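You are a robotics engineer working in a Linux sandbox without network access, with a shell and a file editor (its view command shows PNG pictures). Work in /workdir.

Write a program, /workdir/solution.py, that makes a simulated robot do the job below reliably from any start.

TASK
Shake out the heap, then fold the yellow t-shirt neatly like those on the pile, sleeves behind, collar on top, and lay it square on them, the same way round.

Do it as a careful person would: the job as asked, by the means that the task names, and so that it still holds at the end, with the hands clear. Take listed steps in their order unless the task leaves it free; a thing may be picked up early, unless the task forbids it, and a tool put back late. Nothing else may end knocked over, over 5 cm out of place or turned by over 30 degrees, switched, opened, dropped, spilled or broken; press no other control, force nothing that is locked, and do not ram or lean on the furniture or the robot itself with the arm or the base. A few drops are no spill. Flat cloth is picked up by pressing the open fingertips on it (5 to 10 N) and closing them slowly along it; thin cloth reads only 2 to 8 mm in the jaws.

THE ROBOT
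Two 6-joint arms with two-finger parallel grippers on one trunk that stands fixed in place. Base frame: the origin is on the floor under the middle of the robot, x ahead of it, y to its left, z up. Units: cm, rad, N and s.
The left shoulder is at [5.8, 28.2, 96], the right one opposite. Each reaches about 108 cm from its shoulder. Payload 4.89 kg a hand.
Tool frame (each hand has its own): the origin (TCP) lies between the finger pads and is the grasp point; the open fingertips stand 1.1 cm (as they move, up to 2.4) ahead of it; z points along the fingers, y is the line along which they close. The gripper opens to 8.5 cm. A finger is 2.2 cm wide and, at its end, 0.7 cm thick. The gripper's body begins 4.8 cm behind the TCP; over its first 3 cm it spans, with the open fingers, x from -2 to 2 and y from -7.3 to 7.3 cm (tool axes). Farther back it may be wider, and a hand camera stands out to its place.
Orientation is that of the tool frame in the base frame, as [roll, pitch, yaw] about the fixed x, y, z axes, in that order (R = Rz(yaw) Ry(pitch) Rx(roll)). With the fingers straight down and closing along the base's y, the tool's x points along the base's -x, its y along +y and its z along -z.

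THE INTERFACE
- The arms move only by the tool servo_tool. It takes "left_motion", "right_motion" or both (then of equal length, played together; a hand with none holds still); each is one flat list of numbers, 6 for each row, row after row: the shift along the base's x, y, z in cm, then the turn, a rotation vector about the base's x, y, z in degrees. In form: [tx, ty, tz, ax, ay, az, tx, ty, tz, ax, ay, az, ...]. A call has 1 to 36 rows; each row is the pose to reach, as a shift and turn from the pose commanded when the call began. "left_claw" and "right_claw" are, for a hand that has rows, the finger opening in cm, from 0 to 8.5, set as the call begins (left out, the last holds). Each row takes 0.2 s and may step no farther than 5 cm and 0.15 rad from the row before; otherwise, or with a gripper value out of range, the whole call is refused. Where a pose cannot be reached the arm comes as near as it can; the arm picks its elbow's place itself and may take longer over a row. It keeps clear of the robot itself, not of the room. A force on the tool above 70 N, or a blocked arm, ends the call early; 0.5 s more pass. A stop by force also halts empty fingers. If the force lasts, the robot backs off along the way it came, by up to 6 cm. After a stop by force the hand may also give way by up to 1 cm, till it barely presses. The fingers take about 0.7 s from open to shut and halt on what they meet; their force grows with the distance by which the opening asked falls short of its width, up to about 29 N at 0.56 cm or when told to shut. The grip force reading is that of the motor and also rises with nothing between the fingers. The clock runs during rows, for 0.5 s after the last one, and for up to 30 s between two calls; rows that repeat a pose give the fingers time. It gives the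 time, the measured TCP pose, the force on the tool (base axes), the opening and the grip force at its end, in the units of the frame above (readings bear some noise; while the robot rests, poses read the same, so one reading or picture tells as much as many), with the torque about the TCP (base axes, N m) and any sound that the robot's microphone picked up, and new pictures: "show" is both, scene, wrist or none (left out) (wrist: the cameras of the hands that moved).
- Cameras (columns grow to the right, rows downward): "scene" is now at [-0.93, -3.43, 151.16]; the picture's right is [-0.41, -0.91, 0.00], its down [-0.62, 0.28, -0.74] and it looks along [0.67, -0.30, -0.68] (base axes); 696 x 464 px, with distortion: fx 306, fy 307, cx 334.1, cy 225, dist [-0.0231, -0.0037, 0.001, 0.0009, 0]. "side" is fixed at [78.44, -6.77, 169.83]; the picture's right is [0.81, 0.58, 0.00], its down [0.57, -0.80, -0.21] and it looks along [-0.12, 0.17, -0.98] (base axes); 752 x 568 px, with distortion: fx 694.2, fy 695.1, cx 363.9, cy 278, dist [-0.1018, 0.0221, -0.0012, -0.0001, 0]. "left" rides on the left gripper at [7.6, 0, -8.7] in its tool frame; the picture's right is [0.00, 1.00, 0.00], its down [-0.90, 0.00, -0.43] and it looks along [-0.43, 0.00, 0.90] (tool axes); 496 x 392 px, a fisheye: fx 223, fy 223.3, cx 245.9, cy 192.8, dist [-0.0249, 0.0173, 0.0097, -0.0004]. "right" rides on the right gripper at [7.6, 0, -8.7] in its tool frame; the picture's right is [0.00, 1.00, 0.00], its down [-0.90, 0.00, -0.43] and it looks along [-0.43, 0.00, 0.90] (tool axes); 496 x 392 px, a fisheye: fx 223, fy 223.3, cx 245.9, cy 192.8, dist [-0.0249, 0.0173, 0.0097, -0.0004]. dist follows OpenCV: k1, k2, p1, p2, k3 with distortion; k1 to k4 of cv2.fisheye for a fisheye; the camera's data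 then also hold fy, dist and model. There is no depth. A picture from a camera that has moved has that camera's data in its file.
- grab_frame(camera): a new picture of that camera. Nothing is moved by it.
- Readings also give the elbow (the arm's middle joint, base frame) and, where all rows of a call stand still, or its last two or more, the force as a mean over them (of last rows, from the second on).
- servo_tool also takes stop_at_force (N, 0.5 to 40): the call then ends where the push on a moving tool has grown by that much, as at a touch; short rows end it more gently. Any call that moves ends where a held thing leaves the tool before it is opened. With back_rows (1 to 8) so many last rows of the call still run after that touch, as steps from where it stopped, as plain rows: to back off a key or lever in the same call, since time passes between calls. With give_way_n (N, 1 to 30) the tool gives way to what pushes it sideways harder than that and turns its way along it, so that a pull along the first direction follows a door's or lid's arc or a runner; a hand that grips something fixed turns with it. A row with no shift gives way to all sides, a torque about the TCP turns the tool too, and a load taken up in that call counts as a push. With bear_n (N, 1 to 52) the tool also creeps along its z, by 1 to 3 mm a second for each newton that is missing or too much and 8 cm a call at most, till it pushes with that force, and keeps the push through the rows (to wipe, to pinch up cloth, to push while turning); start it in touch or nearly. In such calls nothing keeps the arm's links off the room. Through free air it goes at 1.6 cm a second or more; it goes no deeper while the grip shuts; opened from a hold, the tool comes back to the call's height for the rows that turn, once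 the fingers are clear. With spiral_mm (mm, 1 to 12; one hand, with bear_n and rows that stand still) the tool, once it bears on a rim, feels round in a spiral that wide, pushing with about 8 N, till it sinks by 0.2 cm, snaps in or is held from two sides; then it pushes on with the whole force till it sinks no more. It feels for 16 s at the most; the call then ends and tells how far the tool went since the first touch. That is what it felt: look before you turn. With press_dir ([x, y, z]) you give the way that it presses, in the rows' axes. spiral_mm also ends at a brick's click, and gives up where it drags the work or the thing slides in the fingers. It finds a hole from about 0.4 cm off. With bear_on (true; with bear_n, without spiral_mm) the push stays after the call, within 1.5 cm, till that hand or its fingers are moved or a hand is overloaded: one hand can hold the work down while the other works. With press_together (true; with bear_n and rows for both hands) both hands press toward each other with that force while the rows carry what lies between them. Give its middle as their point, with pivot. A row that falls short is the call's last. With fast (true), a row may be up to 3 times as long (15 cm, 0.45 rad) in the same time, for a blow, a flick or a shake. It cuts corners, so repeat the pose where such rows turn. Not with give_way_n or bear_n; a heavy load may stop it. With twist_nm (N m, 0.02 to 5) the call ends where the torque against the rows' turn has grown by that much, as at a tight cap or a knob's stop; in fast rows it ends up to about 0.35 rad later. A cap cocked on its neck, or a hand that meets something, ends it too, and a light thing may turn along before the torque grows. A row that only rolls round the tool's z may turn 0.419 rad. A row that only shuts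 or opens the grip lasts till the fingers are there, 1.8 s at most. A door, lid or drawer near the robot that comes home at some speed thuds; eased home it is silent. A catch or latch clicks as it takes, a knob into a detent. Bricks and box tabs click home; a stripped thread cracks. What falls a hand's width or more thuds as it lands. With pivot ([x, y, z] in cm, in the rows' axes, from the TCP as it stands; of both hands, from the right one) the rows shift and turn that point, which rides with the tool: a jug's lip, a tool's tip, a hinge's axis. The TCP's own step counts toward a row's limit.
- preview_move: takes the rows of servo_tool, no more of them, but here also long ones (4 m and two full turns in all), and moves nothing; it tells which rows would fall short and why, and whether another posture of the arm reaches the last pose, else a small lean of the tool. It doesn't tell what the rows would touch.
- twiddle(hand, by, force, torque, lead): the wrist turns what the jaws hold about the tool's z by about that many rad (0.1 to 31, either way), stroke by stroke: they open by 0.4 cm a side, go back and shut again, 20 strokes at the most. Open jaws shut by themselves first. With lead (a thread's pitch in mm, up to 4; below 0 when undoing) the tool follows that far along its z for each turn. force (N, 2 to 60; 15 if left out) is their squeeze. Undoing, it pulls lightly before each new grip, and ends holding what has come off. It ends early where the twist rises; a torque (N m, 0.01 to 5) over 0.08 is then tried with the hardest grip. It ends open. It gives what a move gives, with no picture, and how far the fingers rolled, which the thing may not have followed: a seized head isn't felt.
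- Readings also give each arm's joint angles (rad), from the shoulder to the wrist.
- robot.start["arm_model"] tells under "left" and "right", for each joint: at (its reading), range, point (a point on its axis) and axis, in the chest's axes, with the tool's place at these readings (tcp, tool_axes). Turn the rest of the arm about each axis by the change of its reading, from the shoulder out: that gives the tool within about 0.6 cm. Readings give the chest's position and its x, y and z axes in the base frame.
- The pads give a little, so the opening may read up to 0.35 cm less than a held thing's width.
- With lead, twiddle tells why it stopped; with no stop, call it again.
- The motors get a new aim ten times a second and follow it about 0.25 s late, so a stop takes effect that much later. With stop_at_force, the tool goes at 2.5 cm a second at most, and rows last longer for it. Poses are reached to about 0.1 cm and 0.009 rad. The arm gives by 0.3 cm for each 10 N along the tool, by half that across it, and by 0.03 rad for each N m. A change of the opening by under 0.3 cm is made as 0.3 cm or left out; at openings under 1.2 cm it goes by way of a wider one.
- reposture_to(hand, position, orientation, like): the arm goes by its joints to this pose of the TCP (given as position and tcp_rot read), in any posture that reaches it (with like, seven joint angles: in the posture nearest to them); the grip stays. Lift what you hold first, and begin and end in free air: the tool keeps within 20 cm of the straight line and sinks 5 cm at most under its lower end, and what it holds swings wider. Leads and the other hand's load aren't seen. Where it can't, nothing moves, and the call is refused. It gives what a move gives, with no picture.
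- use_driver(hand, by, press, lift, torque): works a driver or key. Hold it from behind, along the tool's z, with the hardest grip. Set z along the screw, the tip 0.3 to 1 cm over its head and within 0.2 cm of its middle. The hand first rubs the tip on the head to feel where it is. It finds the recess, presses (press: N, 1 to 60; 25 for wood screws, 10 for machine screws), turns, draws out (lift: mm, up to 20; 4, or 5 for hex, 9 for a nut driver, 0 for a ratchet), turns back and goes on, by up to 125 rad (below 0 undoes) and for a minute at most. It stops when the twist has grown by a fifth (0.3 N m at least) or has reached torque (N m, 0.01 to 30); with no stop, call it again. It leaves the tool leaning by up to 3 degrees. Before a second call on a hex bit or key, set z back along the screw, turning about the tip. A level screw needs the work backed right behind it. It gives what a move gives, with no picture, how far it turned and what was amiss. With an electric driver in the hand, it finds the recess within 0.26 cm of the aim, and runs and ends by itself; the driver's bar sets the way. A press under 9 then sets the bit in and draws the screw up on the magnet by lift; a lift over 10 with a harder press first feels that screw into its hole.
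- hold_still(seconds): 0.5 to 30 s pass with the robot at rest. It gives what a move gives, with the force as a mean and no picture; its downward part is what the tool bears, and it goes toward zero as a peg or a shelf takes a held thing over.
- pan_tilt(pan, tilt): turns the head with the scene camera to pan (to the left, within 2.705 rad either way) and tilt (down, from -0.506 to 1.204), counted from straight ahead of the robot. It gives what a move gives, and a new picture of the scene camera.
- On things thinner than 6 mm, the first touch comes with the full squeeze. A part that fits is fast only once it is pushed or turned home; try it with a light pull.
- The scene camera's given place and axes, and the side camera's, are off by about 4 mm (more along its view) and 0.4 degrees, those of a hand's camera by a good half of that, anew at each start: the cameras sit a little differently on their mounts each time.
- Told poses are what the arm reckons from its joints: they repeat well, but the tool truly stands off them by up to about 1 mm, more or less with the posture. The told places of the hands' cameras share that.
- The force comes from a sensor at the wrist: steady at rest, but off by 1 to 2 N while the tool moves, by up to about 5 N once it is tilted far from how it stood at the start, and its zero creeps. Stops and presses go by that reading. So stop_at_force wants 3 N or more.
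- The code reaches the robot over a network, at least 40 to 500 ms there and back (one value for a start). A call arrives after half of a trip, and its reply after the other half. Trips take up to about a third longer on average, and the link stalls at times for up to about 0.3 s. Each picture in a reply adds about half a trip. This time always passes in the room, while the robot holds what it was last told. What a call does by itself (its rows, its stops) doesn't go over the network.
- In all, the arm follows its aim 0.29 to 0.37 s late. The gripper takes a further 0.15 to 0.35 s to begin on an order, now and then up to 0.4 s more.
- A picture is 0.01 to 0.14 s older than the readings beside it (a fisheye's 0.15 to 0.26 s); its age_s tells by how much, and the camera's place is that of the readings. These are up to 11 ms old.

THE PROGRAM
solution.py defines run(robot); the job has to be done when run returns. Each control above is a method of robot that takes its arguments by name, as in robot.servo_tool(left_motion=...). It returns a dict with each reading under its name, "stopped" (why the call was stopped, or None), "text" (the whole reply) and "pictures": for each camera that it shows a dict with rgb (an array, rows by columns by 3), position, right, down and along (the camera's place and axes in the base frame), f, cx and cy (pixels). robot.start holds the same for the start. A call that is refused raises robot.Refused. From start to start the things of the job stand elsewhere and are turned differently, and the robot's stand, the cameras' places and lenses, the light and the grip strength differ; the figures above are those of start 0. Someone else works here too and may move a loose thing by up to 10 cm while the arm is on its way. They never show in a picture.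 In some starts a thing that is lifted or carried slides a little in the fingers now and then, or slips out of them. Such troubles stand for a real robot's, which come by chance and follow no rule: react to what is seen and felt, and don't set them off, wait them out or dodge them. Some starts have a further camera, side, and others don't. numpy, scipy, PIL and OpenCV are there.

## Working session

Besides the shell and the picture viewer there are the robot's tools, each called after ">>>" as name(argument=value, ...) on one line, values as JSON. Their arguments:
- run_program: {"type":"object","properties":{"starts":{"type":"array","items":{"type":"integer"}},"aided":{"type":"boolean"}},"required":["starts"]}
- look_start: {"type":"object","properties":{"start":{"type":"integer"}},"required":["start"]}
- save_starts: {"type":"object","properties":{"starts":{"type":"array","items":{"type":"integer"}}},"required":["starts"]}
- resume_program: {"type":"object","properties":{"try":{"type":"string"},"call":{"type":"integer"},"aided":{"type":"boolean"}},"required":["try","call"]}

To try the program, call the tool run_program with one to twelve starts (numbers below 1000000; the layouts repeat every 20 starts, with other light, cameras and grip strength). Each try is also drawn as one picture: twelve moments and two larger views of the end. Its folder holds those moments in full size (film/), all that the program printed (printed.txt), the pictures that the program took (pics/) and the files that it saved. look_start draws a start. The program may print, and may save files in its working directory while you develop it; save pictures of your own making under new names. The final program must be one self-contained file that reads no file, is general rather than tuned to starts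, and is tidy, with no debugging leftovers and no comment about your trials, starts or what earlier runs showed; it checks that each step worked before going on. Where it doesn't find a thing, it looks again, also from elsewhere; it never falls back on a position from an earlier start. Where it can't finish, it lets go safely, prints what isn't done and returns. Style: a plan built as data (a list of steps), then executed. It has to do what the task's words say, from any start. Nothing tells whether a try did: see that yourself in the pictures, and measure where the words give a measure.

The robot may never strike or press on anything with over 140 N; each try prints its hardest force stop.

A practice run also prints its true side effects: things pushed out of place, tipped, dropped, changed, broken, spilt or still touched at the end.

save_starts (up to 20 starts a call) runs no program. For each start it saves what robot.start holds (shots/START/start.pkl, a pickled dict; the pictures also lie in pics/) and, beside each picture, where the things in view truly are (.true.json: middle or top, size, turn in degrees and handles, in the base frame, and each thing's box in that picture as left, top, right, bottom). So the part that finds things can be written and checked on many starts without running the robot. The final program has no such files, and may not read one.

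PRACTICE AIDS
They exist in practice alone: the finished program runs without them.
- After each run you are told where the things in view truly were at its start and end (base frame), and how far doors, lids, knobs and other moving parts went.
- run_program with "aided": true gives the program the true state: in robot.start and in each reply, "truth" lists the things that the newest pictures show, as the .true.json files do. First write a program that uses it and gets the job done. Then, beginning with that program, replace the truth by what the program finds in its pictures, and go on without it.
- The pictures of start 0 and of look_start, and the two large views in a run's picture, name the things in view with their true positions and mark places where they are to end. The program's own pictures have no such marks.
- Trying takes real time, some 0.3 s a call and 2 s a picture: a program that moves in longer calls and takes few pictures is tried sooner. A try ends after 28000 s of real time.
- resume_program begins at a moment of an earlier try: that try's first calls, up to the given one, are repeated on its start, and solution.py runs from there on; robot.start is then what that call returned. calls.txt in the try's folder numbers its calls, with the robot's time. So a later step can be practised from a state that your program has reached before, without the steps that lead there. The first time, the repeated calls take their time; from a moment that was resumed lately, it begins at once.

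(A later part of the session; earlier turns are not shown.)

```bash
cd /workdir; cat src/c_cam.py src/d_fit.py
```

```text
# ---------------------------------------------------------------- the cameras

def lens(offsets):
    """Where a fisheye shows offsets (right, down, along), in radians from its middle."""
    radius = length(offsets[..., :2])
    return unit(offsets[..., :2]) * np.arctan2(radius, offsets[..., 2])[..., None]


def in_view(angles, opening=8.5):
    """How far directions are from the rim of a hand camera's picture and from the gripper in it."""
    side, down = abs(angles[..., 0]), angles[..., 1]
    inner = 0.038 * opening - 0.04
    finger = np.maximum.reduce([0.04 + 0.008 * opening - down, inner - side,
                                np.minimum(side - inner - 0.15 - 1.2 * down, 0.3 - down)])
    return np.minimum.reduce([1.06 - length(angles), down + 0.85, 0.53 - down, finger])


def project(picture, points):
    """Pixel places of points in a hand camera's picture, and whether it shows them."""
    angles = lens((points - picture["position"]) @ np.array([picture[axis] for axis in ("right", "down", "along")]).T)
    square = (angles ** 2).sum(-1, keepdims=True)
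    bent = angles * np.polyval([*picture["dist"][::-1], 1.0], square)
    pixels = bent * [picture["f"], picture["fy"]] + [picture["cx"], picture["cy"]]
    framed = ((pixels >= 1) & (pixels <= np.subtract(picture["rgb"].shape[1::-1], 2))).all(-1)
    return pixels, framed & (in_view(angles, picture["opening"]) > 0)


class Grid:
    """A square of a level plane, as seen from above: x runs up the rows and y to the left."""

    def __init__(self, centre, half, scale):
        self.scale, self.size = scale, int(2 * half * scale)
        self.corner = np.asarray(centre[:2], float) + half
        steps = np.arange(self.size) / scale
        self.points = self.corner - np.stack(np.meshgrid(steps, steps, indexing="ij"), -1)

    def cells(self, points):
        return (self.corner - points) * self.scale

    def at(self, image, points):
        cells = np.moveaxis(self.cells(np.asarray(points, float)), -1, 0)
        return ndimage.map_coordinates(image, cells.reshape(2, -1), order=1, mode="nearest").reshape(cells.shape[1:])

    def view(self, picture, height):
        """The picture laid on the plane at a height, and the cells that it shows."""
        pixels, seen = project(picture, at_height(self.points, height))
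        pixels = pixels.astype(np.float32)
        return cv2.remap(picture["rgb"], pixels[..., 0], pixels[..., 1], cv2.INTER_CUBIC).astype(np.float32), seen

    def fill(self, points):
        """The cells within the convex hull of points."""
        mask = np.zeros((self.size, self.size), np.uint8)
        hull = cv2.convexHull(np.round(self.cells(points)[:, ::-1] * 16).astype(np.int32))
        return cv2.fillConvexPoly(mask, hull, 1, shift=4) > 0

    def outline(self, mask):
        contours = cv2.findContours(mask.astype(np.uint8), cv2.RETR_EXTERNAL, cv2.CHAIN_APPROX_NONE)[0]
        return self.corner - max(contours, key=len)[:, 0, ::-1] / self.scale

    def depth(self, mask):
        """Distance from the mask's edge: above zero inside it, below zero outside."""
        inner, outer = (cv2.distanceTransform(m.astype(np.uint8), cv2.DIST_L2, 5) for m in (mask, ~mask))
        return np.where(mask, inner - 0.5, 0.5 - outer) / self.scale

    def area(self, mask):
        return mask.sum() / self.scale ** 2

    def opened(self, mask, radius):
        """The mask without the parts that are too narrow for a disc."""
        core = self.depth(mask) > radius
        return mask & (self.depth(core) >= -radius) if core.any() else core

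    def pieces(self, mask, least):
        """The mask's connected parts of at least an area, the largest first."""
        labels, count = ndimage.label(mask)
        sizes = np.bincount(labels.ravel(), minlength=count + 1)[1:] / self.scale ** 2
        return [labels == k + 1 for k in np.argsort(-sizes) if sizes[k] >= least]


def tints(image):
    """For each cell, the logarithms of red and blue against green, and that of green."""
    red, green, blue = np.moveaxis(np.log(cv2.GaussianBlur(image, (0, 0), 0.7).clip(0) + 4), -1, 0)
    return np.dstack([red - green, blue - green, green])


class Sight:
    """A picture laid on a level plane, and what is yellow or blue in it."""

    def __init__(self, grid, picture, height):
        self.grid, self.picture, self.height = grid, picture, height
        self.image, self.seen = grid.view(picture, height)
        self.tint = tints(self.image)
        self.red, self.blue, self.light = np.moveaxis(self.tint - picture["ground"], -1, 0)
        glare = np.clip((self.image[..., 1] - 170) / 60, 0, 1)
        self.yellow = self.seen & (self.blue < 0.12 * glare - 0.32) & (self.red < 0.33) & (self.light > -1.7)
        self.azure = self.seen & (self.blue - self.red > 0.55) & (self.light > -1.2)

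    def shadow_of(self, polygon, top):
        """The cells that a block on the plane covers in this view."""
        eye = self.picture["position"]
        cast = eye[:2] + (polygon - eye[:2]) * (eye[2] - self.height) / (eye[2] - top)
        return self.grid.fill(np.vstack([polygon, cast]))


def ground_tint(picture):
    """The tint of the table: the commonest one of the warm, fairly light parts of a picture."""
    tint = tints(picture["rgb"].astype(np.float32))[::3, ::3].reshape(-1, 3)
    warmth = tint[:, 0] - tint[:, 1]
    wood = (warmth > 0.12) & (tint[:, 1] > -0.45) & (tint[:, 2] > np.percentile(tint[:, 2], 55))
    return np.median(tint[wood] if wood.sum() > 200 else tint, 0)


def rectangle(points, yaw):
    """The smallest rectangle round points: its frame, turned as near as can be to a heading, and size."""
    angle = cv2.minAreaRect(points.astype(np.float32))[2]
    frame = Frame([0, 0], yaw + wrap(angle - yaw, 90))
    low, high = frame.into(points).min(0), frame.into(points).max(0)
    return Frame(frame.out((low + high) / 2), frame.yaw), high - low


# ---------------------------------------------------------------- the shape of a t-shirt

# Half the outline of a t-shirt that lies flat: across from its middle, and up from its hem.
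PATTERN = np.array([(0, 0), (17.6, 0), (17.6, 28.8), (21, 27.6), (26.3, 36.3), (14.6, 43.6), (6.5, 46.8),
                    (5.8, 47.8), (3, 46.3), (0, 45.9)])
HALF_WIDTH, SHIRT_LENGTH = PATTERN[1, 0], PATTERN[:, 1].max()
CHEST = 22.0   # from the print's middle to the collar's tips
SIDES = (1, -1)


def mirrored(points):
    return np.vstack([points, np.asarray(points)[::-1] * [-1, 1]])


def refine(misses, guesses, scales):
    fits = [optimize.least_squares(lambda step: misses(guess + step * scales), np.ones(len(scales)), loss="cauchy",
                                   f_scale=0.6, diff_step=0.05, max_nfev=20) for guess in np.subtract(guesses, scales)]
    best = int(np.argmin([fit.cost for fit in fits]))
    return guesses[best] + (fits[best].x - 1) * scales, fits[best].fun


def find_print(sight, within):
    """The middle of the print within a mask, and the heading from its dark part to its red one."""
    grid = sight.grid
    ink = ndimage.binary_opening(within & sight.seen & ~sight.yellow, iterations=2)
    around = sight.yellow & (grid.depth(ink) > -2.5)
    if not around.any():
        return None, None
    dark = (sight.red < 0.2) & (sight.blue > -0.17) & (sight.light < np.median(sight.light[around]) - 0.35)
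    reds, darks = grid.pieces(ink & (sight.red > 0.33), 4), grid.pieces(ink & dark, 12)
    if not reds and not darks:
        return None, None
    middles = [grid.points[pieces[0]].mean(0) for pieces in (reds, darks) if pieces]
    whole = len(middles) == 2 and 4 < length(middles[0] - middles[1]) < 10
    return np.mean(middles, 0), bearing(middles[0] - middles[1]) if whole else None


class Shirt:
    """How the shirt lies on the table, as far as a picture tells."""

    def __init__(self, sight, mask, pile):
        self.sight, self.grid, self.mask = sight, sight.grid, mask
        self.depth, self.area = self.grid.depth(mask), self.grid.area(mask)
        self.plain_to_see = (-self.grid.depth(pile & sight.yellow) - 0.5).clip(0, 1)
        self.outline = spaced(self.grid.outline(mask), 0.5)
        self.centre = self.grid.points[mask].mean(0)
        self.print, self.print_yaw = find_print(sight, mask)
        self.skirt = self.fit_skirt() if self.area > 850 else None
        self.front, self.size = self.fit_front() if self.print_yaw is not None else (None, 0.0)

    def within(self, points):
        return self.grid.at(self.depth, points)

    def off_outline(self, points):
        """How far points are from the outline, as far as it can be told from the pile."""
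        return self.within(points) * self.grid.at(self.plain_to_see, points)

    def creases(self):
        """The points at which the cloth is darker than round about them."""
        cloth = ndimage.binary_erosion(self.sight.yellow & (self.depth > 0.6), iterations=3).astype(np.float32)
        near, far = (cv2.GaussianBlur(self.sight.light * cloth, (0, 0), blur)
                     / (cv2.GaussianBlur(cloth, (0, 0), blur) + 1e-6) for blur in (1.5, 6.0))
        return self.grid.points[(cloth > 0) & (near - far < -0.06)]

    def inset(self, point, distance):
        """A place a little inside a point of the outline, and the heading into the cloth there."""
        near = self.mask & (length(self.grid.points - point) < 4.5)
        inward = unit(self.grid.points[near].mean(0) - point)
        return point + distance * inward, bearing(inward)

    def tips(self):
        """The middles and areas of the narrow ends that stick out of a heap."""
        narrow = ndimage.binary_opening(self.mask & ~self.grid.opened(self.mask, 2.6), iterations=2)
        return [(self.grid.points[piece].mean(0), self.grid.area(piece)) for piece in self.grid.pieces(narrow, 0.4)]

    def corners(self):
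        """The two points of the outline that are farthest apart, and the one farthest from their line."""
        gaps = length(self.outline[:, None] - self.outline)
        first, second = self.outline[list(np.unravel_index(gaps.argmax(), gaps.shape))]
        return first, second, self.outline[abs((self.outline - first) @ across(second - first)).argmax()]

    def extent(self, frame, places, axis):
        """Where the cloth begins and ends along one axis of a frame, at places on the other."""
        steps = np.arange(-32.0, 56.0, 0.2)
        points = np.stack(np.broadcast_arrays(steps, np.reshape(places, (-1, 1)))[::1 - 2 * axis], -1)
        cloth = self.within(frame.out(points)) > 0
        return steps[cloth.argmax(1)] * cloth.any(1), steps[::-1][cloth[:, ::-1].argmax(1)] * cloth.any(1)

    def skirt_guesses(self, edges):
        """The few poses at which the hem and the sides next to it fit the outline best."""
        bare = mirrored(spaced([(0.5, -3), (HALF_WIDTH + 3, -3), (HALF_WIDTH + 3, 18)], 3.0, False))
        inner = lattice(np.arange(-13, 14, 6.5), np.arange(4, 23, 6.0))
        shifts = lattice(np.arange(-6, 7, 2.0), np.arange(-28, -11, 2.0))[:, None]
        trials = []
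        for yaw in np.arange(0, 360, 6.0):
            frame = Frame(self.centre, yaw)
            on, off, under = (self.within(frame.out(part + shifts)) for part in (edges, bare, inner))
            cost = abs(on).clip(0, 3).mean(1) + (off + 1).clip(0, 3).mean(1) + (1 - under).clip(0, 3).mean(1)
            if self.print is not None:
                cost += 0.15 * abs(frame.into(self.print)[0] - shifts[:, 0, 0])
            if self.print_yaw is not None:
                cost += abs(wrap(yaw - self.print_yaw)) > 50
            trials.append((cost.min(), *frame.out(shifts[cost.argmin(), 0]), yaw))
        trials = np.array(trials)
        peaks = trials[trials[:, 0] == ndimage.minimum_filter1d(trials[:, 0], 11, mode="wrap")]
        return peaks[np.argsort(peaks[:, 0])[:4], 1:]

    def fit_skirt(self):
        """The frame in which the hem and the sides next to it lie open, if they do.

        The print tells which edge is the hem; where it does not show, the hem is the edge far from the creases."""
        edges = mirrored(spaced([(0.5, 0), (HALF_WIDTH, 0), (HALF_WIDTH, 20)], 1.5, False))
        creases, best, least = self.creases(), None, 2.65
        for guess in self.skirt_guesses(edges):
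            pose, misses = refine(lambda pose: self.within(Frame(pose[:2], pose[2]).out(edges)), guess[None], [1, 1, 3])
            frame = Frame(pose[:2], pose[2])
            corners = frame.into(self.hem_corners(frame))
            if self.print_yaw is None:
                doubt = 3 * ((frame.into(creases)[:, 1] < 12).sum() + 16) / (len(creases) + 64)
            else:
                doubt = 0.3 + abs(wrap(frame.yaw - self.print_yaw)) / 13
            doubt += abs(misses).clip(0, 4).mean()
            if corners[0, 0] - corners[1, 0] < 36.5 and abs(corners[:, 1] - 1).max() < 3.0 and doubt < least:
                best, least = frame, doubt
        return best

    def hem_corners(self, frame):
        aside, up = frame.into(self.outline).T
        return self.outline[[np.argmax(side * aside - 1.1 * up) for side in SIDES]]

    def fit_front(self):
        """If the shirt lies face up at full length: its frame, from print, collar and hem, and that length."""
        hem = spaced([(-7.5, 0), (7.5, 0)], 1.0, False)
        collar = mirrored(spaced([(8.0, 46.2), *PATTERN[6:]], 0.7, False)) - [0, SHIRT_LENGTH]
        sides = lattice([-HALF_WIDTH, HALF_WIDTH], [3, 6, 9, 12])

        def misses(pose):
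            frame, (size, hem_skew, collar_skew) = Frame(pose[:2], pose[2]), pose[3:]
            edges = np.vstack([hem + hem[:, ::-1] * hem_skew, collar + collar[:, :1] * [0, collar_skew] + [0, size]])
            priors = [2 * frame.into(self.print)[0], 5 * hem_skew, 8 * collar_skew, 0.2 * (size - SHIRT_LENGTH)]
            return np.concatenate([self.off_outline(frame.out(edges)), priors,
                                   self.off_outline(frame.out(sides)).clip(-2.5, 2.5)])

        guesses = []
        for turn in (-8, 0, 8):
            frame = Frame(self.print, self.print_yaw + turn)
            low, high = (np.median(ends) for ends in self.extent(frame, [-2, 0, 2], 1))
            if self.grid.at(self.plain_to_see, frame.out([0, low])) < 1:
                low = high + 1.8 - SHIRT_LENGTH
            guesses.append([*frame.out([0, low]), frame.yaw, high - low + 1.8, 0, 0])
        pose, miss = refine(misses, np.array(guesses), np.array([1, 1, 2, 1, 0.05, 0.05]))
        frame, size = Frame(pose[:2], pose[2]), pose[3]
        whole = abs(size - SHIRT_LENGTH + 0.6) < 4.2 and abs(size - frame.into(self.print)[1] - CHEST) < 2.0
        flat = abs(miss[:-len(sides)]).mean() < 0.5 and abs(pose[4:]).max() < 0.22
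        return (frame, size) if whole and flat else (None, 0.0)

    def edge(self, side):
        """A side's edge as a line (its distance from the middle at hem and collar), and its greatest bulge."""
        levels = np.linspace(2.5, self.size - 5.5, 40)
        distances = side * self.extent(self.front, levels, 0)[int(side > 0)]
        line = np.polyfit(levels, distances, 1)
        return np.polyval(line, [0, self.size]), abs(distances - np.polyval(line, levels)).max()
```

```bash
cd /workdir; cat src/e_see.py
```

```text
# ---------------------------------------------------------------- looking

USUAL_TABLE = 75.0
LOOKOUTS = ((52, 25), (48, -12), (48, 65), (72, 20))


def find_board(sights):
    """The points of the blue board that lies under something yellow."""
    grid = sights[0].grid
    azure, yellow = (np.any([getattr(sight, colour) for sight in sights], 0) for colour in ("azure", "yellow"))
    rims = [azure & (grid.depth(piece) > -5) for piece in grid.pieces(yellow, 80)]
    rim = max(rims, key=np.sum, default=azure & False)
    pieces = grid.pieces(rim, 3)
    return grid.points[np.any(pieces, 0)] if pieces and grid.area(rim) > 15 else None


def find_level(pictures, grid, heights, chosen):
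    """The height at which two pictures agree best on the cells that `chosen` picks from each."""
    def likeness(height):
        sights = [Sight(grid, picture, height) for picture in pictures]
        cells = ndimage.binary_erosion(chosen(sights[0]) & chosen(sights[1]), iterations=3)
        a, b = ((sight.tint - cv2.GaussianBlur(sight.tint, (0, 0), 2.0))[cells] * [1, 1, 0.5] for sight in sights)
        return (a * b).sum() / np.sqrt((a * a).sum() * (b * b).sum() + 1e-9)

    rough = max(heights, key=likeness)
    return max(rough + np.arange(-0.8, 0.9, 0.2), key=likeness)


def find_edge(sights, start, way, stretch):
    """How far from a point the table goes on in a direction, judged along a stretch across it."""
    steps = np.arange(0.0, 100.0, 0.5)
    lines = start + steps[:, None, None] * way + np.arange(*stretch, 1.0)[:, None] * across(way)
    strength, known = np.zeros(len(steps)), np.zeros(len(steps), bool)
    for sight in sights:
        grid = sight.grid
        plain = grid.at(grid.depth(sight.seen & ~sight.yellow & ~sight.azure), lines) > 2
        change = np.dstack([grid.at(layer, lines + way) - grid.at(layer, lines - way)
                            for layer in (sight.red, sight.blue, 0.3 * sight.light)])
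        for k in np.flatnonzero(plain.sum(1) >= 20):
            along = length(ndimage.uniform_filter1d(change[k, plain[k]], 5, axis=0))
            strength[k], known[k] = max(strength[k], np.percentile(along, 30)), True
    found = np.flatnonzero(strength > 0.075)
    if len(found):
        return steps[found[0] + strength[found[0]:found[0] + 5].argmax()]
    return steps[known].max() if known.any() else 0.0


def survey(pictures, centre):
    """The room, from two pictures of one camera on either side of the pile and one of the other."""
    def bare(sight):
        return sight.seen & (sight.grid.depth(sight.yellow | sight.azure) < -1.5)

    def cloth(sight):
        return sight.seen & (sight.grid.depth(sight.yellow) > -2.5) & (length(sight.grid.points - centre) < 17)

    height = find_level(pictures[:2], Grid(centre, 48, 1.5), USUAL_TABLE + np.arange(-12, 12.5, 1.0), bare)
    points = find_board([Sight(Grid(centre, 36, 4), picture, height + 0.7) for picture in pictures[:2]])
    if points is None:
        raise Setback("the pile is not to be seen")
    board, size = rectangle(points, 0.0)
    centre = board.origin
    top = find_level(pictures[:2], Grid(centre, 20, 3), height + np.arange(1.0, 16.0, 0.8), cloth)
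    grid = Grid(centre + [20, 25], 95, 2)
    sights = [Sight(grid, picture, height) for picture in pictures]
    rim = size.max() / 2
    front, back, right, left = (
        centre[axis] + sign * (rim + find_edge(sights, centre + sign * rim * way, sign * way, stretch))
        for axis, sign, way, stretch in ((0, -1, heading(0), (-45, 25)), (0, 1, heading(0), (-25, 45)),
                                         (1, -1, heading(90), (-12, 50)), (1, 1, heading(90), (-50, 12))))
    room = Room(height, front, back, right, left, board, size, top + 1.2, np.zeros((0, 2)))
    odd = np.any([sight.seen & ((sight.blue - sight.red > 0.35) | (sight.light < -1.0))
                  & (grid.depth(sight.yellow) < -6) for sight in sights[:2]], 0)
    odd &= (room.inside(grid.points) > 3) & (room.off_pile(grid.points) > 4)
    for piece in grid.pieces(ndimage.binary_closing(odd, iterations=4), 12):
        room.clutter = np.vstack([room.clutter, spaced(grid.outline(piece), 4.0)])
    return room, sights


@dataclass
class Top:
    """The top of the pile, in the board's frame."""
    bounds: np.ndarray   # its lowest and its highest coordinates
    bulk: np.ndarray     # the same for its edges without what sticks out
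    mark: np.ndarray     # where its print is, if that shows


class Eyes:
    """Takes the hands' cameras to where they see something."""

    def __init__(self, body):
        self.body = body
        self.mounts = {}
        for hand in HANDS:
            picture, back = body.state["pictures"][hand], body.turn(hand).inv()
            self.mounts[hand] = (back.apply(picture["position"] - np.array(body.state[hand + "_position"])),
                                 back.apply([picture[axis] for axis in ("right", "down", "along")]))

    def picture(self, hand):
        """The picture of a hand's camera that came with the last reply."""
        picture = self.body.state["pictures"][hand]
        return dict(picture, opening=self.body.width(hand), ground=ground_tint(picture))

    def from_above(self, places):
        """Pictures from hands that hang high over places on the table."""
        goals = {hand: self.body.arms[hand].least_lean([*place, USUAL_TABLE + 46, 0, 0, 0])
                 for hand, place in places.items()}
        self.body.transit(goals, claw=8.5, rest=1, show="wrist")
        return [self.picture(hand) for hand in places]

    def find_room(self):
        picture = self.picture("left")
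        for lookout in (*LOOKOUTS, None):
            points = find_board([Sight(Grid(picture["position"], 70, 2), picture, USUAL_TABLE)])
            if points is not None:
                break
            if lookout is None:
                raise Setback("the pile is not to be seen")
            picture, = self.from_above({"left": lookout})
        centre = (points.min(0) + points.max(0)) / 2
        pictures = self.from_above({"left": centre + [-2, -20]})
        pictures += self.from_above({"left": centre + [12, 26], "right": centre + [10, -24]})
        self.body.room, sights = survey(pictures, centre)
        return sights

    def look(self, points, height, distance, over=None):
        """A picture of points at a height, from as nearly over a place (or their middle) as can be."""
        body = self.body
        centre = (points.min(0) + points.max(0)) / 2 if over is None else over
        best = None
        for hand, arm in body.arms.items():
            azimuth = arm.azimuth(centre)
            out, aside, rise, yaw = lattice(np.arange(-20, 13, 4.0), [-8, 0, 8], [0, 5, 10, 15], np.arange(-90, 91, 45)).T
            places = Frame(centre, azimuth).out(np.column_stack([aside, out]))
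            poses = arm.least_lean(np.column_stack([places, height + distance + rise, azimuth + yaw, 0 * places]))
            axes = np.stack(tool_axes(poses), 1)
            eyes = poses[:, :3] + self.mounts[hand][0] @ axes
            offsets = (at_height(points, height) - eyes[:, None]) @ np.swapaxes(self.mounts[hand][1] @ axes, 1, 2)
            gaps = np.minimum.reduce([arm.wrist(poses)[3], body.room.clearance(*arm.balls(poses)), body.apart(
                *(poses if other == hand else body.parked(other) for other in HANDS)) - 1])
            cost = 500 * np.maximum(0.03 - in_view(lens(offsets)).min(1), 0) + length(eyes[:, :2] - centre)
            cost += 0.5 * rise + 0.06 * abs(yaw) + 1e3 * (gaps < 0)
            if best is None or cost.min() < best[0]:
                best = cost.min(), hand, poses[cost.argmin()]
        body.transit({best[1]: best[2]}, claw=8.5, rest=1, show="wrist")
        return self.picture(best[1])

    def pile_in(self, sight):
        room = self.body.room
        return sight.shadow_of(room.board.out(box(room.board_size)), room.pile_top)

    def cloth_in(self, sight):
        """The largest piece of yellow cloth that lies beside the pile, with its print."""
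        room, grid = self.body.room, sight.grid
        pieces = grid.pieces(sight.yellow & ~self.pile_in(sight) & (room.inside(grid.points) > -12), 70)
        if not pieces:
            return None
        return ndimage.binary_fill_holes(ndimage.binary_closing(pieces[0], iterations=2))

    def pile_moved(self, picture):
        """Whether a picture shows the board outside its known place; if so it is found anew."""
        room = self.body.room
        grid = Grid(room.board.origin, 32, 4)
        off = room.off_pile(grid.points)
        if grid.area(Sight(grid, picture, room.height + 1.1).azure & (off > 1.5) & (off < 10)) < 15:
            return False
        picture = self.look(room.board.out(box(room.board_size + 16)), room.height, 42)
        points = find_board([Sight(grid, picture, room.height + 1.1)])
        if points is not None:
            board, size = rectangle(points, room.board.yaw)
            if abs(size - room.board_size).max() < 3.0:
                room.board = board
        return True

    def find_shirt(self, outline):
        """Looks where the shirt should be, and elsewhere till the whole of it is in view.

        Gives None if there is no cloth beside the pile."""
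        room, shirt = self.body.room, None
        places = [[(room.front + room.back) / 2, y] for y in np.linspace(room.right + 20, min(room.left - 20, 95), 3)]
        for attempt in range(7):
            picture = self.look(outline, room.height, 26 + 4 * min(attempt, 3))
            self.pile_moved(picture)
            grid = Grid((outline.min(0) + outline.max(0)) / 2, 48, 4)
            sight = Sight(grid, picture, room.height + 0.9)
            mask = self.cloth_in(sight)
            if mask is not None:
                shirt = Shirt(sight, mask, self.pile_in(sight))
                if grid.depth(np.pad(sight.seen[1:-1, 1:-1], 1))[mask].min() > 0.7:
                    break
                outline = spaced(grid.outline(grid.depth(mask) > -5), 6.0)
            elif places:
                outline = places.pop(0) + box([60, 60])
            else:
                break
        return shirt

    def view_pile(self, rise, margin, *places):
        """Measures the pile, up to a margin round its board and at a height over its top.

        Each part is taken from the picture that was made most nearly over it."""
        room = self.body.room
        for _ in range(3):
            outline, height = room.board.out(box(room.board_size + 6)), room.pile_top + rise
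            pictures = [self.look(outline, height, 26, room.board.out(place)) for place in places]
            if not self.pile_moved(pictures[-1]):
                break
        grid = Grid(room.board.origin, 30, 5)
        sights = [Sight(grid, picture, height) for picture in pictures]
        nearest = np.argmin([length(grid.points - sight.picture["position"][:2]) + 1e3 * ~sight.seen
                             for sight in sights], 0)
        yellow = np.choose(nearest, [sight.yellow for sight in sights]) & (room.off_pile(grid.points) < margin)
        pieces = [piece for piece in grid.pieces(grid.opened(yellow, 0.3), 100)
                  if room.off_pile(grid.points[piece].mean(0)) < 0]
        if not pieces:
            raise Setback("the pile is not to be seen")
        mark, _ = find_print(sights[0], grid.fill(grid.points[pieces[0]]))
        cloth = room.board.into(grid.points[pieces[0]])
        lines = [(cloth[:, axis], np.round(cloth[:, 1 - axis])) for axis in (0, 1)]
        bulk = [[np.median([end(values[line == k]) for k in np.unique(line)]) for values, line in lines]
                for end in (np.min, np.max)]
        return Top(np.array([cloth.min(0), cloth.max(0)]), np.array(bulk), mark if mark is None else room.board.into(mark))

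    def still_there(self, shirt, hand, point):
        """Whether a hand that hangs over a point sees the cloth there as it lay."""
        grid = Grid(point, 7, 3)
        sight = Sight(grid, self.picture(hand), self.body.room.height + 0.9)
        cells = sight.seen & (shirt.within(grid.points) > 1.0) & (length(grid.points - point) < 7)
        return grid.area(cells) < 6 or sight.yellow[cells].mean() > 0.55
```

```bash
cd /workdir; cat src/f_act.py; cat tmp/dryall.sh; cat tmp/ed2.py
```

```text
# ---------------------------------------------------------------- handling cloth

PRESS = 7.0      # N on the open fingertips
HOLDING = 0.12   # the least opening with cloth in the fingers
STACK = 0.52     # the least opening with all layers of a folded strip in them
TIPS = 2.8       # how high the TCP is when the fingertips touch


def middle_of(marks):
    return np.mean(list(marks.values()), 0)


def line_of(marks):
    return marks["left"] - marks["right"] if len(marks) == 2 else 1e-6 * heading(0.0)


def by_fingertips(poses):
    """Shifts leaning hands so that their fingertips come to where the TCPs were."""
    return {hand: pose - np.pad(1.6 * np.sin(np.radians(length(pose[4:]))) * unit(pose[4:]), (0, 4))
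            for hand, pose in poses.items()}


@dataclass
class Move:
    """Pinching the cloth, lifting it and laying it down so that it takes the shape of a model."""
    points: np.ndarray        # where to pinch
    closings: list            # the headings along which the fingers close
    marks: np.ndarray         # the same points in the model
    outline: np.ndarray       # the model's outline
    course: list              # the hands' way down: how far back over the cloth, and how high
    carry: float = 0.0        # the height to which it is lifted; none if part of it stays where it lies
    sequel: object = None     # how awkward the next move is, given a map from the model to the table
    outlook: object = None    # a closer but slower judgement of that, given where the model lies
    target: Frame = None      # where the model is to lie, if that is not left free
    level: float = 0.0        # how high above the table the cloth lies
    opening: float = 4.0
    stacked: bool = False     # whether the layers under the top one must be in the fingers too
    swerve: float = None      # if it is doubled over on the table: the share of the turn that is made meanwhile
    slide: tuple = (0.0, 0.0)  # shift of the hands while they close
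    stretch: float = 0.0      # how much wider than the marks the hands go: till taut, if the cloth hangs free
    shake: bool = False
    pace: float = 3.3         # cm a row while laying
    cost: float = 0.0


@dataclass
class Way:
    """How a move is made."""
    pinches: dict        # the hands' poses as they take the cloth
    marks: dict          # what they hold, in the model
    centre: np.ndarray   # where they end
    angle: float         # the heading from the right hand to the left one there
    span: float          # their distance

    def ends(self):
        return self.centre + np.outer([0.5, -0.5], self.span * heading(self.angle))

    def place(self):
        """Where the model comes to lie."""
        turn = Frame([0, 0], self.angle - bearing(line_of(self.marks)) + 90)
        return Frame(self.centre - turn.out(middle_of(self.marks)), turn.yaw)

    def trail(self, move):
        """The direction in which the cloth trails from the hands' line."""
        inward = np.mean(move.outline, 0) - middle_of(self.marks)
        return np.sign(across(line_of(self.marks)) @ inward) * across(heading(self.angle))


class Hands:
    """Plans and makes moves."""

    def __init__(self, body, eyes):
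        self.body, self.eyes, self.room = body, eyes, body.room
        self.touches = []

    def strain(self, hand, points, height, most_lean):
        """The cost of taking a hand to points: a little for leaning, much for being out of reach."""
        reach = [self.body.arms[hand].reach(points, self.room.height + TIPS + height, lean) for lean in (0, most_lean)]
        wall = points[..., 0] - self.room.back + 5.5
        crowding = sum((32 - length(points - arm.base[:2])).clip(0) for other, arm in self.body.arms.items() if other != hand)
        return 8 / (height + 10) * (1 - reach[0]).clip(0) + 10 * (np.maximum(1 - reach[1], wall)).clip(0) + crowding

    def crossing(self, left, right):
        """The cost of one hand standing in the way of the other arm."""
        cost = 0.0
        for arm, own, other in zip(self.body.arms.values(), (left, right), (right, left)):
            off = 90 + wrap(arm.side * (bearing(other - own) - arm.azimuth(own)) + 90)
            cost = cost + 0.04 * (60 - off).clip(0) + 0.6 * (22 - off).clip(0)
        return cost

    def effort(self, left, right, either_way=False):
        """How awkward it is to pinch at two points."""
        cost = self.strain("left", left, 0, 42) + self.strain("right", right, 0, 42) + self.crossing(left, right)
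        return np.minimum(cost, self.effort(right, left)) if either_way else cost

    def places(self, move, marks, angles=None):
        """Where the hands can end a move: cost, their centre, and the heading from the right to the left one."""
        room, middle, along = self.room, middle_of(marks), bearing(line_of(marks))
        if move.target is not None:
            return [(0.0, move.target.out(middle), 90 + wrap(move.target.yaw + along - 180))]
        if angles is None:
            angles = np.arange(-22.5, 203, 7.5) if len(marks) == 2 else np.arange(-180, 180, 10.0)
        centres = lattice(np.arange(room.front + 2, room.back - 5, 2.0), np.arange(room.right + 2, room.left, 2.0))
        centres = centres[np.min([self.strain(hand, centres, 0, 60) for hand in marks], 0) < 40]
        grid = Grid([room.back - 40, room.right + 70], 130, 1)
        things, edges = room.off_things(grid.points), room.inside(grid.points)
        rim = spaced(move.outline, 3.5)
        outline = np.vstack([rim, (rim[::4] + rim.mean(0)) / 2])
        found = []
        for angle in angles:
            way = Way({}, marks, np.zeros(2), angle, 0.0)
            place, (back, height) = way.place(), move.course[0]
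            ends = {hand: centres + place.out(mark) for hand, mark in marks.items()}
            cost = sum(self.strain(hand, end, 2, 60) + self.strain(hand, end + back * way.trail(move), height, 80)
                       + 15 * (-room.inside(end)).clip(0) for hand, end in ends.items())
            cost += 0.5 * self.crossing(ends["left"], ends["right"]) if len(marks) == 2 else 0.0
            best = np.argsort(cost)[:700]
            cost, spots = cost[best], centres[best]
            cells = grid.cells(spots[:, None] + place.out(outline)).round().astype(int).clip(0, grid.size - 1)
            gap, over = things[cells[..., 0], cells[..., 1]].min(1), (2 - edges[cells[..., 0], cells[..., 1]]).clip(0)
            cost += np.interp(gap, [-20, 0.5, 3.5, 8], [200, 12, 1.5, 0])
            cost += np.interp(over.mean(1), [0, 0.8, 2, 20], [0, 8, 60, 2000]) + 0.8 * over.max(1)
            if move.sequel:
                cost += move.sequel(lambda point: spots + place.out(point))
            found += [(cost[k], spots[k], angle) for k in np.argsort(cost)[range(12) if move.outlook else [0, 6]]]
        kept = []
        for cost, spot, angle in sorted(found, key=lambda place: place[0])[:60]:
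            if sum(other[0] <= cost for other in kept) >= 8:
                break
            extra = move.outlook(Way({}, marks, spot, angle, 0.0).place()) if move.outlook else 0.0
            kept.append((cost + extra, spot, angle))
        return sorted(kept, key=lambda place: place[0])[:8]

    def pinches(self, move, points, yaws):
        """Poses whose fingertips touch points, and what they cost in lean and twist."""
        body, height = self.body, self.room.height + move.level + TIPS + 0.1
        poses = by_fingertips(body.stances({hand: [*point, height] for hand, point in points.items()}, yaws,
                                           3.0 if move.stacked else 1.2, dict.fromkeys(points, 0.0)))
        cost = sum(0.12 * abs(pose[3] - yaws[hand]) + 0.06 * length(pose[4:]) for hand, pose in poses.items())
        return poses, cost + 20 * max(-body.course_margin([body.above(poses, 9), poses]), 0)

    def grasps(self, move):
        """Which hand can take which point and how it is turned: marks, poses and cost."""
        count = len(move.points)
        for hands in itertools.permutations(HANDS, count):
            points = dict(zip(hands, self.room.onto_table(move.points)))
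            if sum(self.strain(hand, point, 0, 48) for hand, point in points.items()) > 60:
                continue
            azimuths = {hand: self.body.arms[hand].azimuth(point) for hand, point in points.items()}
            choices = []
            for flips in itertools.product((90, -90), repeat=count):
                yaws = {hand: azimuths[hand] + wrap(closing + flip - azimuths[hand])
                        for hand, closing, flip in zip(hands, move.closings, flips)}
                poses, cost = self.pinches(move, points, yaws)
                if cost < 40:
                    choices.append((poses, cost))
            if choices:
                yield dict(zip(hands, np.asarray(move.marks, float))), choices

    @staticmethod
    def line(poses):
        """The centre of the hands and the heading from the right one to the left."""
        places = [pose[:2] for pose in poses.values()]
        if len(poses) == 1:
            return places[0], next(iter(poses.values()))[3]
        return np.mean(places, 0), 90 + wrap(bearing(poses["left"][:2] - poses["right"][:2]) - 90)

    def holding(self, move, way, centre, angle, height, span):
        """The poses of the hands that hold the cloth, each turned with their line as far as it can.

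        On stacked cloth they also keep their lean, as a change of it would swing the layers askew."""
        turn = angle - self.line(way.pinches)[1]
        points = {hand: [*(centre + self.body.arms[hand].side * span / 2 * heading(angle)),
                         self.room.height + TIPS + height] for hand in way.pinches}
        yaws = {hand: pose[3] + turn for hand, pose in way.pinches.items()}
        if move.stacked:
            sways = {hand: pose[4:] @ heading(pose[3]) for hand, pose in way.pinches.items()}
            return by_fingertips(self.body.stances(points, yaws, 2.0, sways))
        return self.body.stances(points, yaws, 0.4 if height > 15 else 0.9)

    def doubling(self, move, way):
        """Key poses that double a strip over and trail it round to the start of its course, with its ends on the table."""
        centre, angle = self.line(way.pinches)
        count = int(abs(way.angle - angle) / 20) + 2
        angles = np.linspace(angle + move.swerve * (way.angle - angle), way.angle, count)
        trails = np.array([replace(way, angle=turned).trail(move) for turned in angles])
        tails = np.linspace(centre - 11 * trails[0], way.centre + (move.course[0][0] + 10) * trails[-1], count)
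        stages = [(centre, angle, 7.0), (centre, angle, move.carry)]
        stages += [(middle, turned, move.carry - 3) for middle, turned in zip(tails - 10 * trails, angles)]
        return [self.holding(move, way, *stage, way.span) for stage in stages]

    def lifting(self, move, way):
        """Key poses from the pinch to where the cloth hangs, over the place that it is to take."""
        if not move.carry:
            return []
        if move.swerve is not None:
            return self.doubling(move, way)
        centre, angle = self.line(way.pinches)
        span = 2 * length(next(iter(way.pinches.values()))[:2] - centre)
        back = move.course[0][0] * (0.6 if move.shake or move.stretch else 1.0)
        shift = way.centre + back * way.trail(move) - centre
        first = next((share for share in (0.0, 0.25, 0.5) if all(self.body.arms[hand].reach(
            pose[:2] + share * shift, pose[2] + move.carry, 50) > 0 for hand, pose in way.pinches.items())), 0.7)
        stages = [(0.1 * first, 0.0, move.level + 7.0), (first, 0.0, 0.9 * move.carry)]
        stages += [(first + (1 - first) * share, share, move.carry)
                   for share in np.linspace(0, 1, int(abs(way.angle - angle) / 25) + 2)[1:]]
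        return [self.holding(move, way, centre + moved * shift, angle + turned * (way.angle - angle), height, span)
                for moved, turned, height in stages]

    def laying(self, move, way):
        return [self.holding(move, way, way.centre + back * way.trail(move), way.angle, height, way.span)
                for back, height in move.course]

    def margin(self, move, way, *before):
        """The least room that the arms have from some key poses on, till they have laid the cloth and left it."""
        keys = [*before, *self.laying(move, way)]
        return self.body.course_margin([*keys, self.body.above(keys[-1], 9.0)])

    def make_room(self, move, way):
        """Chooses the end of a move anew, if the hands' real distance leaves no room for them there."""
        if self.margin(move, way) > -0.6:
            return way
        middle, scale = middle_of(way.marks), way.span / length(line_of(way.marks))
        marks = {hand: middle + scale * (mark - middle) for hand, mark in way.marks.items()}
        ways = [(cost, replace(way, centre=centre, angle=angle))
                for cost, centre, angle in self.places(move, marks, way.angle + np.arange(-15, 16, 7.5))]
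        return min(ways, key=lambda trial: trial[0] + 25 * max(-self.margin(move, trial[1]), 0))[1]

    def plan(self, moves):
        """The easiest of some moves and the way to make it, or None if the arms can make none."""
        options = []
        for move in moves:
            for marks, choices in self.grasps(move):
                for (cost, centre, angle), (poses, strain) in itertools.product(self.places(move, marks), choices):
                    turn = angle - self.line(poses)[1]
                    for hand, pose in poses.items():
                        arm = self.body.arms[hand]
                        roll = max(abs(pose[3] - arm.azimuth(pose)), abs(pose[3] + turn - arm.azimuth(centre)))
                        strain += 0.01 * roll + 0.15 * max(roll - 130, 0)
                    way = Way(poses, marks, centre, angle, length(line_of(marks)))
                    options.append((move.cost + cost + strain + 0.015 * abs(turn), move, way))
        best = None
        for cost, move, way in sorted(options, key=lambda option: option[0])[:14]:
            if best is not None and cost > best[0] - 1:
                break
            margin = self.margin(move, way, way.pinches, *self.lifting(move, way))
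            cost += 25 * max(-margin, 0)
            if margin > -1.2 and (best is None or cost < best[0]):
                best = cost, move, way
        return best and best[1:]

    def pinch(self, move, poses, force):
        """From just above, presses the open fingertips on the cloth and closes them along it."""
        body, room = self.body, self.room
        bias = np.mean([body.state[hand + "_ft_force"][2] for hand in poses])
        press = dict(bear_n=float(np.clip(force + bias, 3, 12)), press_dir=[0, 0, -1])
        known = self.touches and not move.level
        body.go([body.above(poses, 0.0 if known else 1.4)], step=3.2)
        body.nudge(poses, rows=2 if known else 8, **press)
        body.nudge(poses, move.slide if any(move.slide) else 0.3 * heading(move.closings[0]), rows=6, claw=0.0, **press)
        felt = [body.pose(hand)[2] - TIPS for hand in poses if body.state[hand + "_ft_force"][2] - bias > 3]
        self.touches += [height for height in felt if abs(height - room.height) < 1.5]
        if self.touches:
            height = np.percentile(self.touches, 30) - 0.1
            room.pile_top += height - room.height
            room.height = height

    def bite_deeper(self, move, poses):
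        """Lifted a little, the pinched cloth draws the layers under it into a ridge; the fingers take that anew."""
        body = self.body
        for bite, rise in enumerate((3.0, 1.7)):
            body.go([body.above(poses, rise)], step=1.5)
            if bite and min(body.width(hand) for hand in poses) > STACK:
                return
            body.nudge(poses, claw=move.opening - 0.5)
            self.pinch(move, poses, PRESS - 2)

    def held(self):
        return [hand for hand in HANDS if HOLDING < self.body.width(hand) < 2.0]

    def check_grip(self, hands):
        if set(hands) - set(self.held()):
            raise Setback("the cloth is not in the fingers")

    def pull_taut(self, most):
        """Moves the hands apart till the cloth between them is taut; gives the distance to keep."""
        body = self.body
        poses = body.poses()
        line = poses["left"][:2] - poses["right"][:2]
        shift = max(most - length(line), 1.0) / 2 * np.array([*unit(line), 0, 0, 0, 0])
        keys = {hand: [body.arms[hand].least_lean(pose + body.arms[hand].side * shift)] for hand, pose in poses.items()}
        body.play(body.route(keys, step=max(length(shift) / 35, 0.45)), stop_at_force=3.5)
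        return length(body.pose("left")[:2] - body.pose("right")[:2]) - 1.0

    def shake(self, hands):
        poses = self.body.poses(hands)
        centre, angle = self.line(poses)
        way = across(heading(angle)) if len(poses) == 2 else unit(centre)
        swing = np.array([*(-6.0 * np.sign(way @ centre) * way), -3.5, 0, 0, 0])
        beats = np.array([1, 2, 1, 0, 1, 2, 1, 0, 1, 0, 0])[:, None]
        for size in (1.0, 0.5):
            rows = {hand: pose + size * beats * swing for hand, pose in poses.items()}
            if self.body.margin(rows) > -0.5:
                self.body.play(rows, fast=True)
                return

    def let_go(self, hands, opening):
        if hands:
            self.body.nudge(hands, claw=opening)
            with suppress(Setback):
                self.body.go([self.body.above(self.body.poses(hands), 9.0)])

    def lay(self, move, way):
        keys = self.laying(move, way)
        if move.carry:
            self.body.go(keys[:1], step=1.3 * move.pace, rest=2)
            self.check_grip(way.pinches)
        self.body.go(keys[bool(move.carry):], step=move.pace)
        self.let_go(way.pinches, move.opening)

    def make(self, shirt, move, way):
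        """Makes a move, checking that the cloth is where it was seen and is in the fingers; gives the way taken."""
        body, hands = self.body, list(way.pinches)
        body.transit(body.above(way.pinches, 9.0), claw=move.opening, rest=1, show="wrist")
        if shirt and not all(self.eyes.still_there(shirt, hand, pose[:2]) for hand, pose in way.pinches.items()):
            raise Setback("the shirt has been moved")
        self.pinch(move, way.pinches, PRESS)
        if move.stacked:
            self.bite_deeper(move, way.pinches)
        self.check_grip(hands)
        if move.carry:
            body.go(self.lifting(move, way), step=1.35 * move.pace)
            self.check_grip(hands)
        way = replace(way, span=way.span + move.stretch)
        if move.stretch and move.carry:
            way = self.make_room(move, replace(way, span=self.pull_taut(way.span)))
        if move.shake:
            self.shake(hands)
            self.check_grip(hands)
        self.lay(move, way)
        return way
cd /workdir; (python3 tmp/dry.py 'range(0,10)' > tmp/d0.txt 2>&1 &  python3 tmp/dry.py 'range(10,20)' > tmp/d1.txt 2>&1; wait); cat tmp/d0.txt tmp/d1.txt | sed -E 's/ [0-9.]+s( |$)/ /g'; python3 -c "
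import cv2,numpy as np
cv2.imwrite('/workdir/tmp/dry.png',np.vstack([cv2.imread('/workdir/tmp/dry0.png'),cv2.imread('/workdir/tmp/dry10.png')]))"
def sub(f,a,b):
    p='/workdir/src/'+f; s=open(p).read(); assert s.count(a)==1,(f,s.count(a),a); open(p,'w').write(s.replace(a,b))
```

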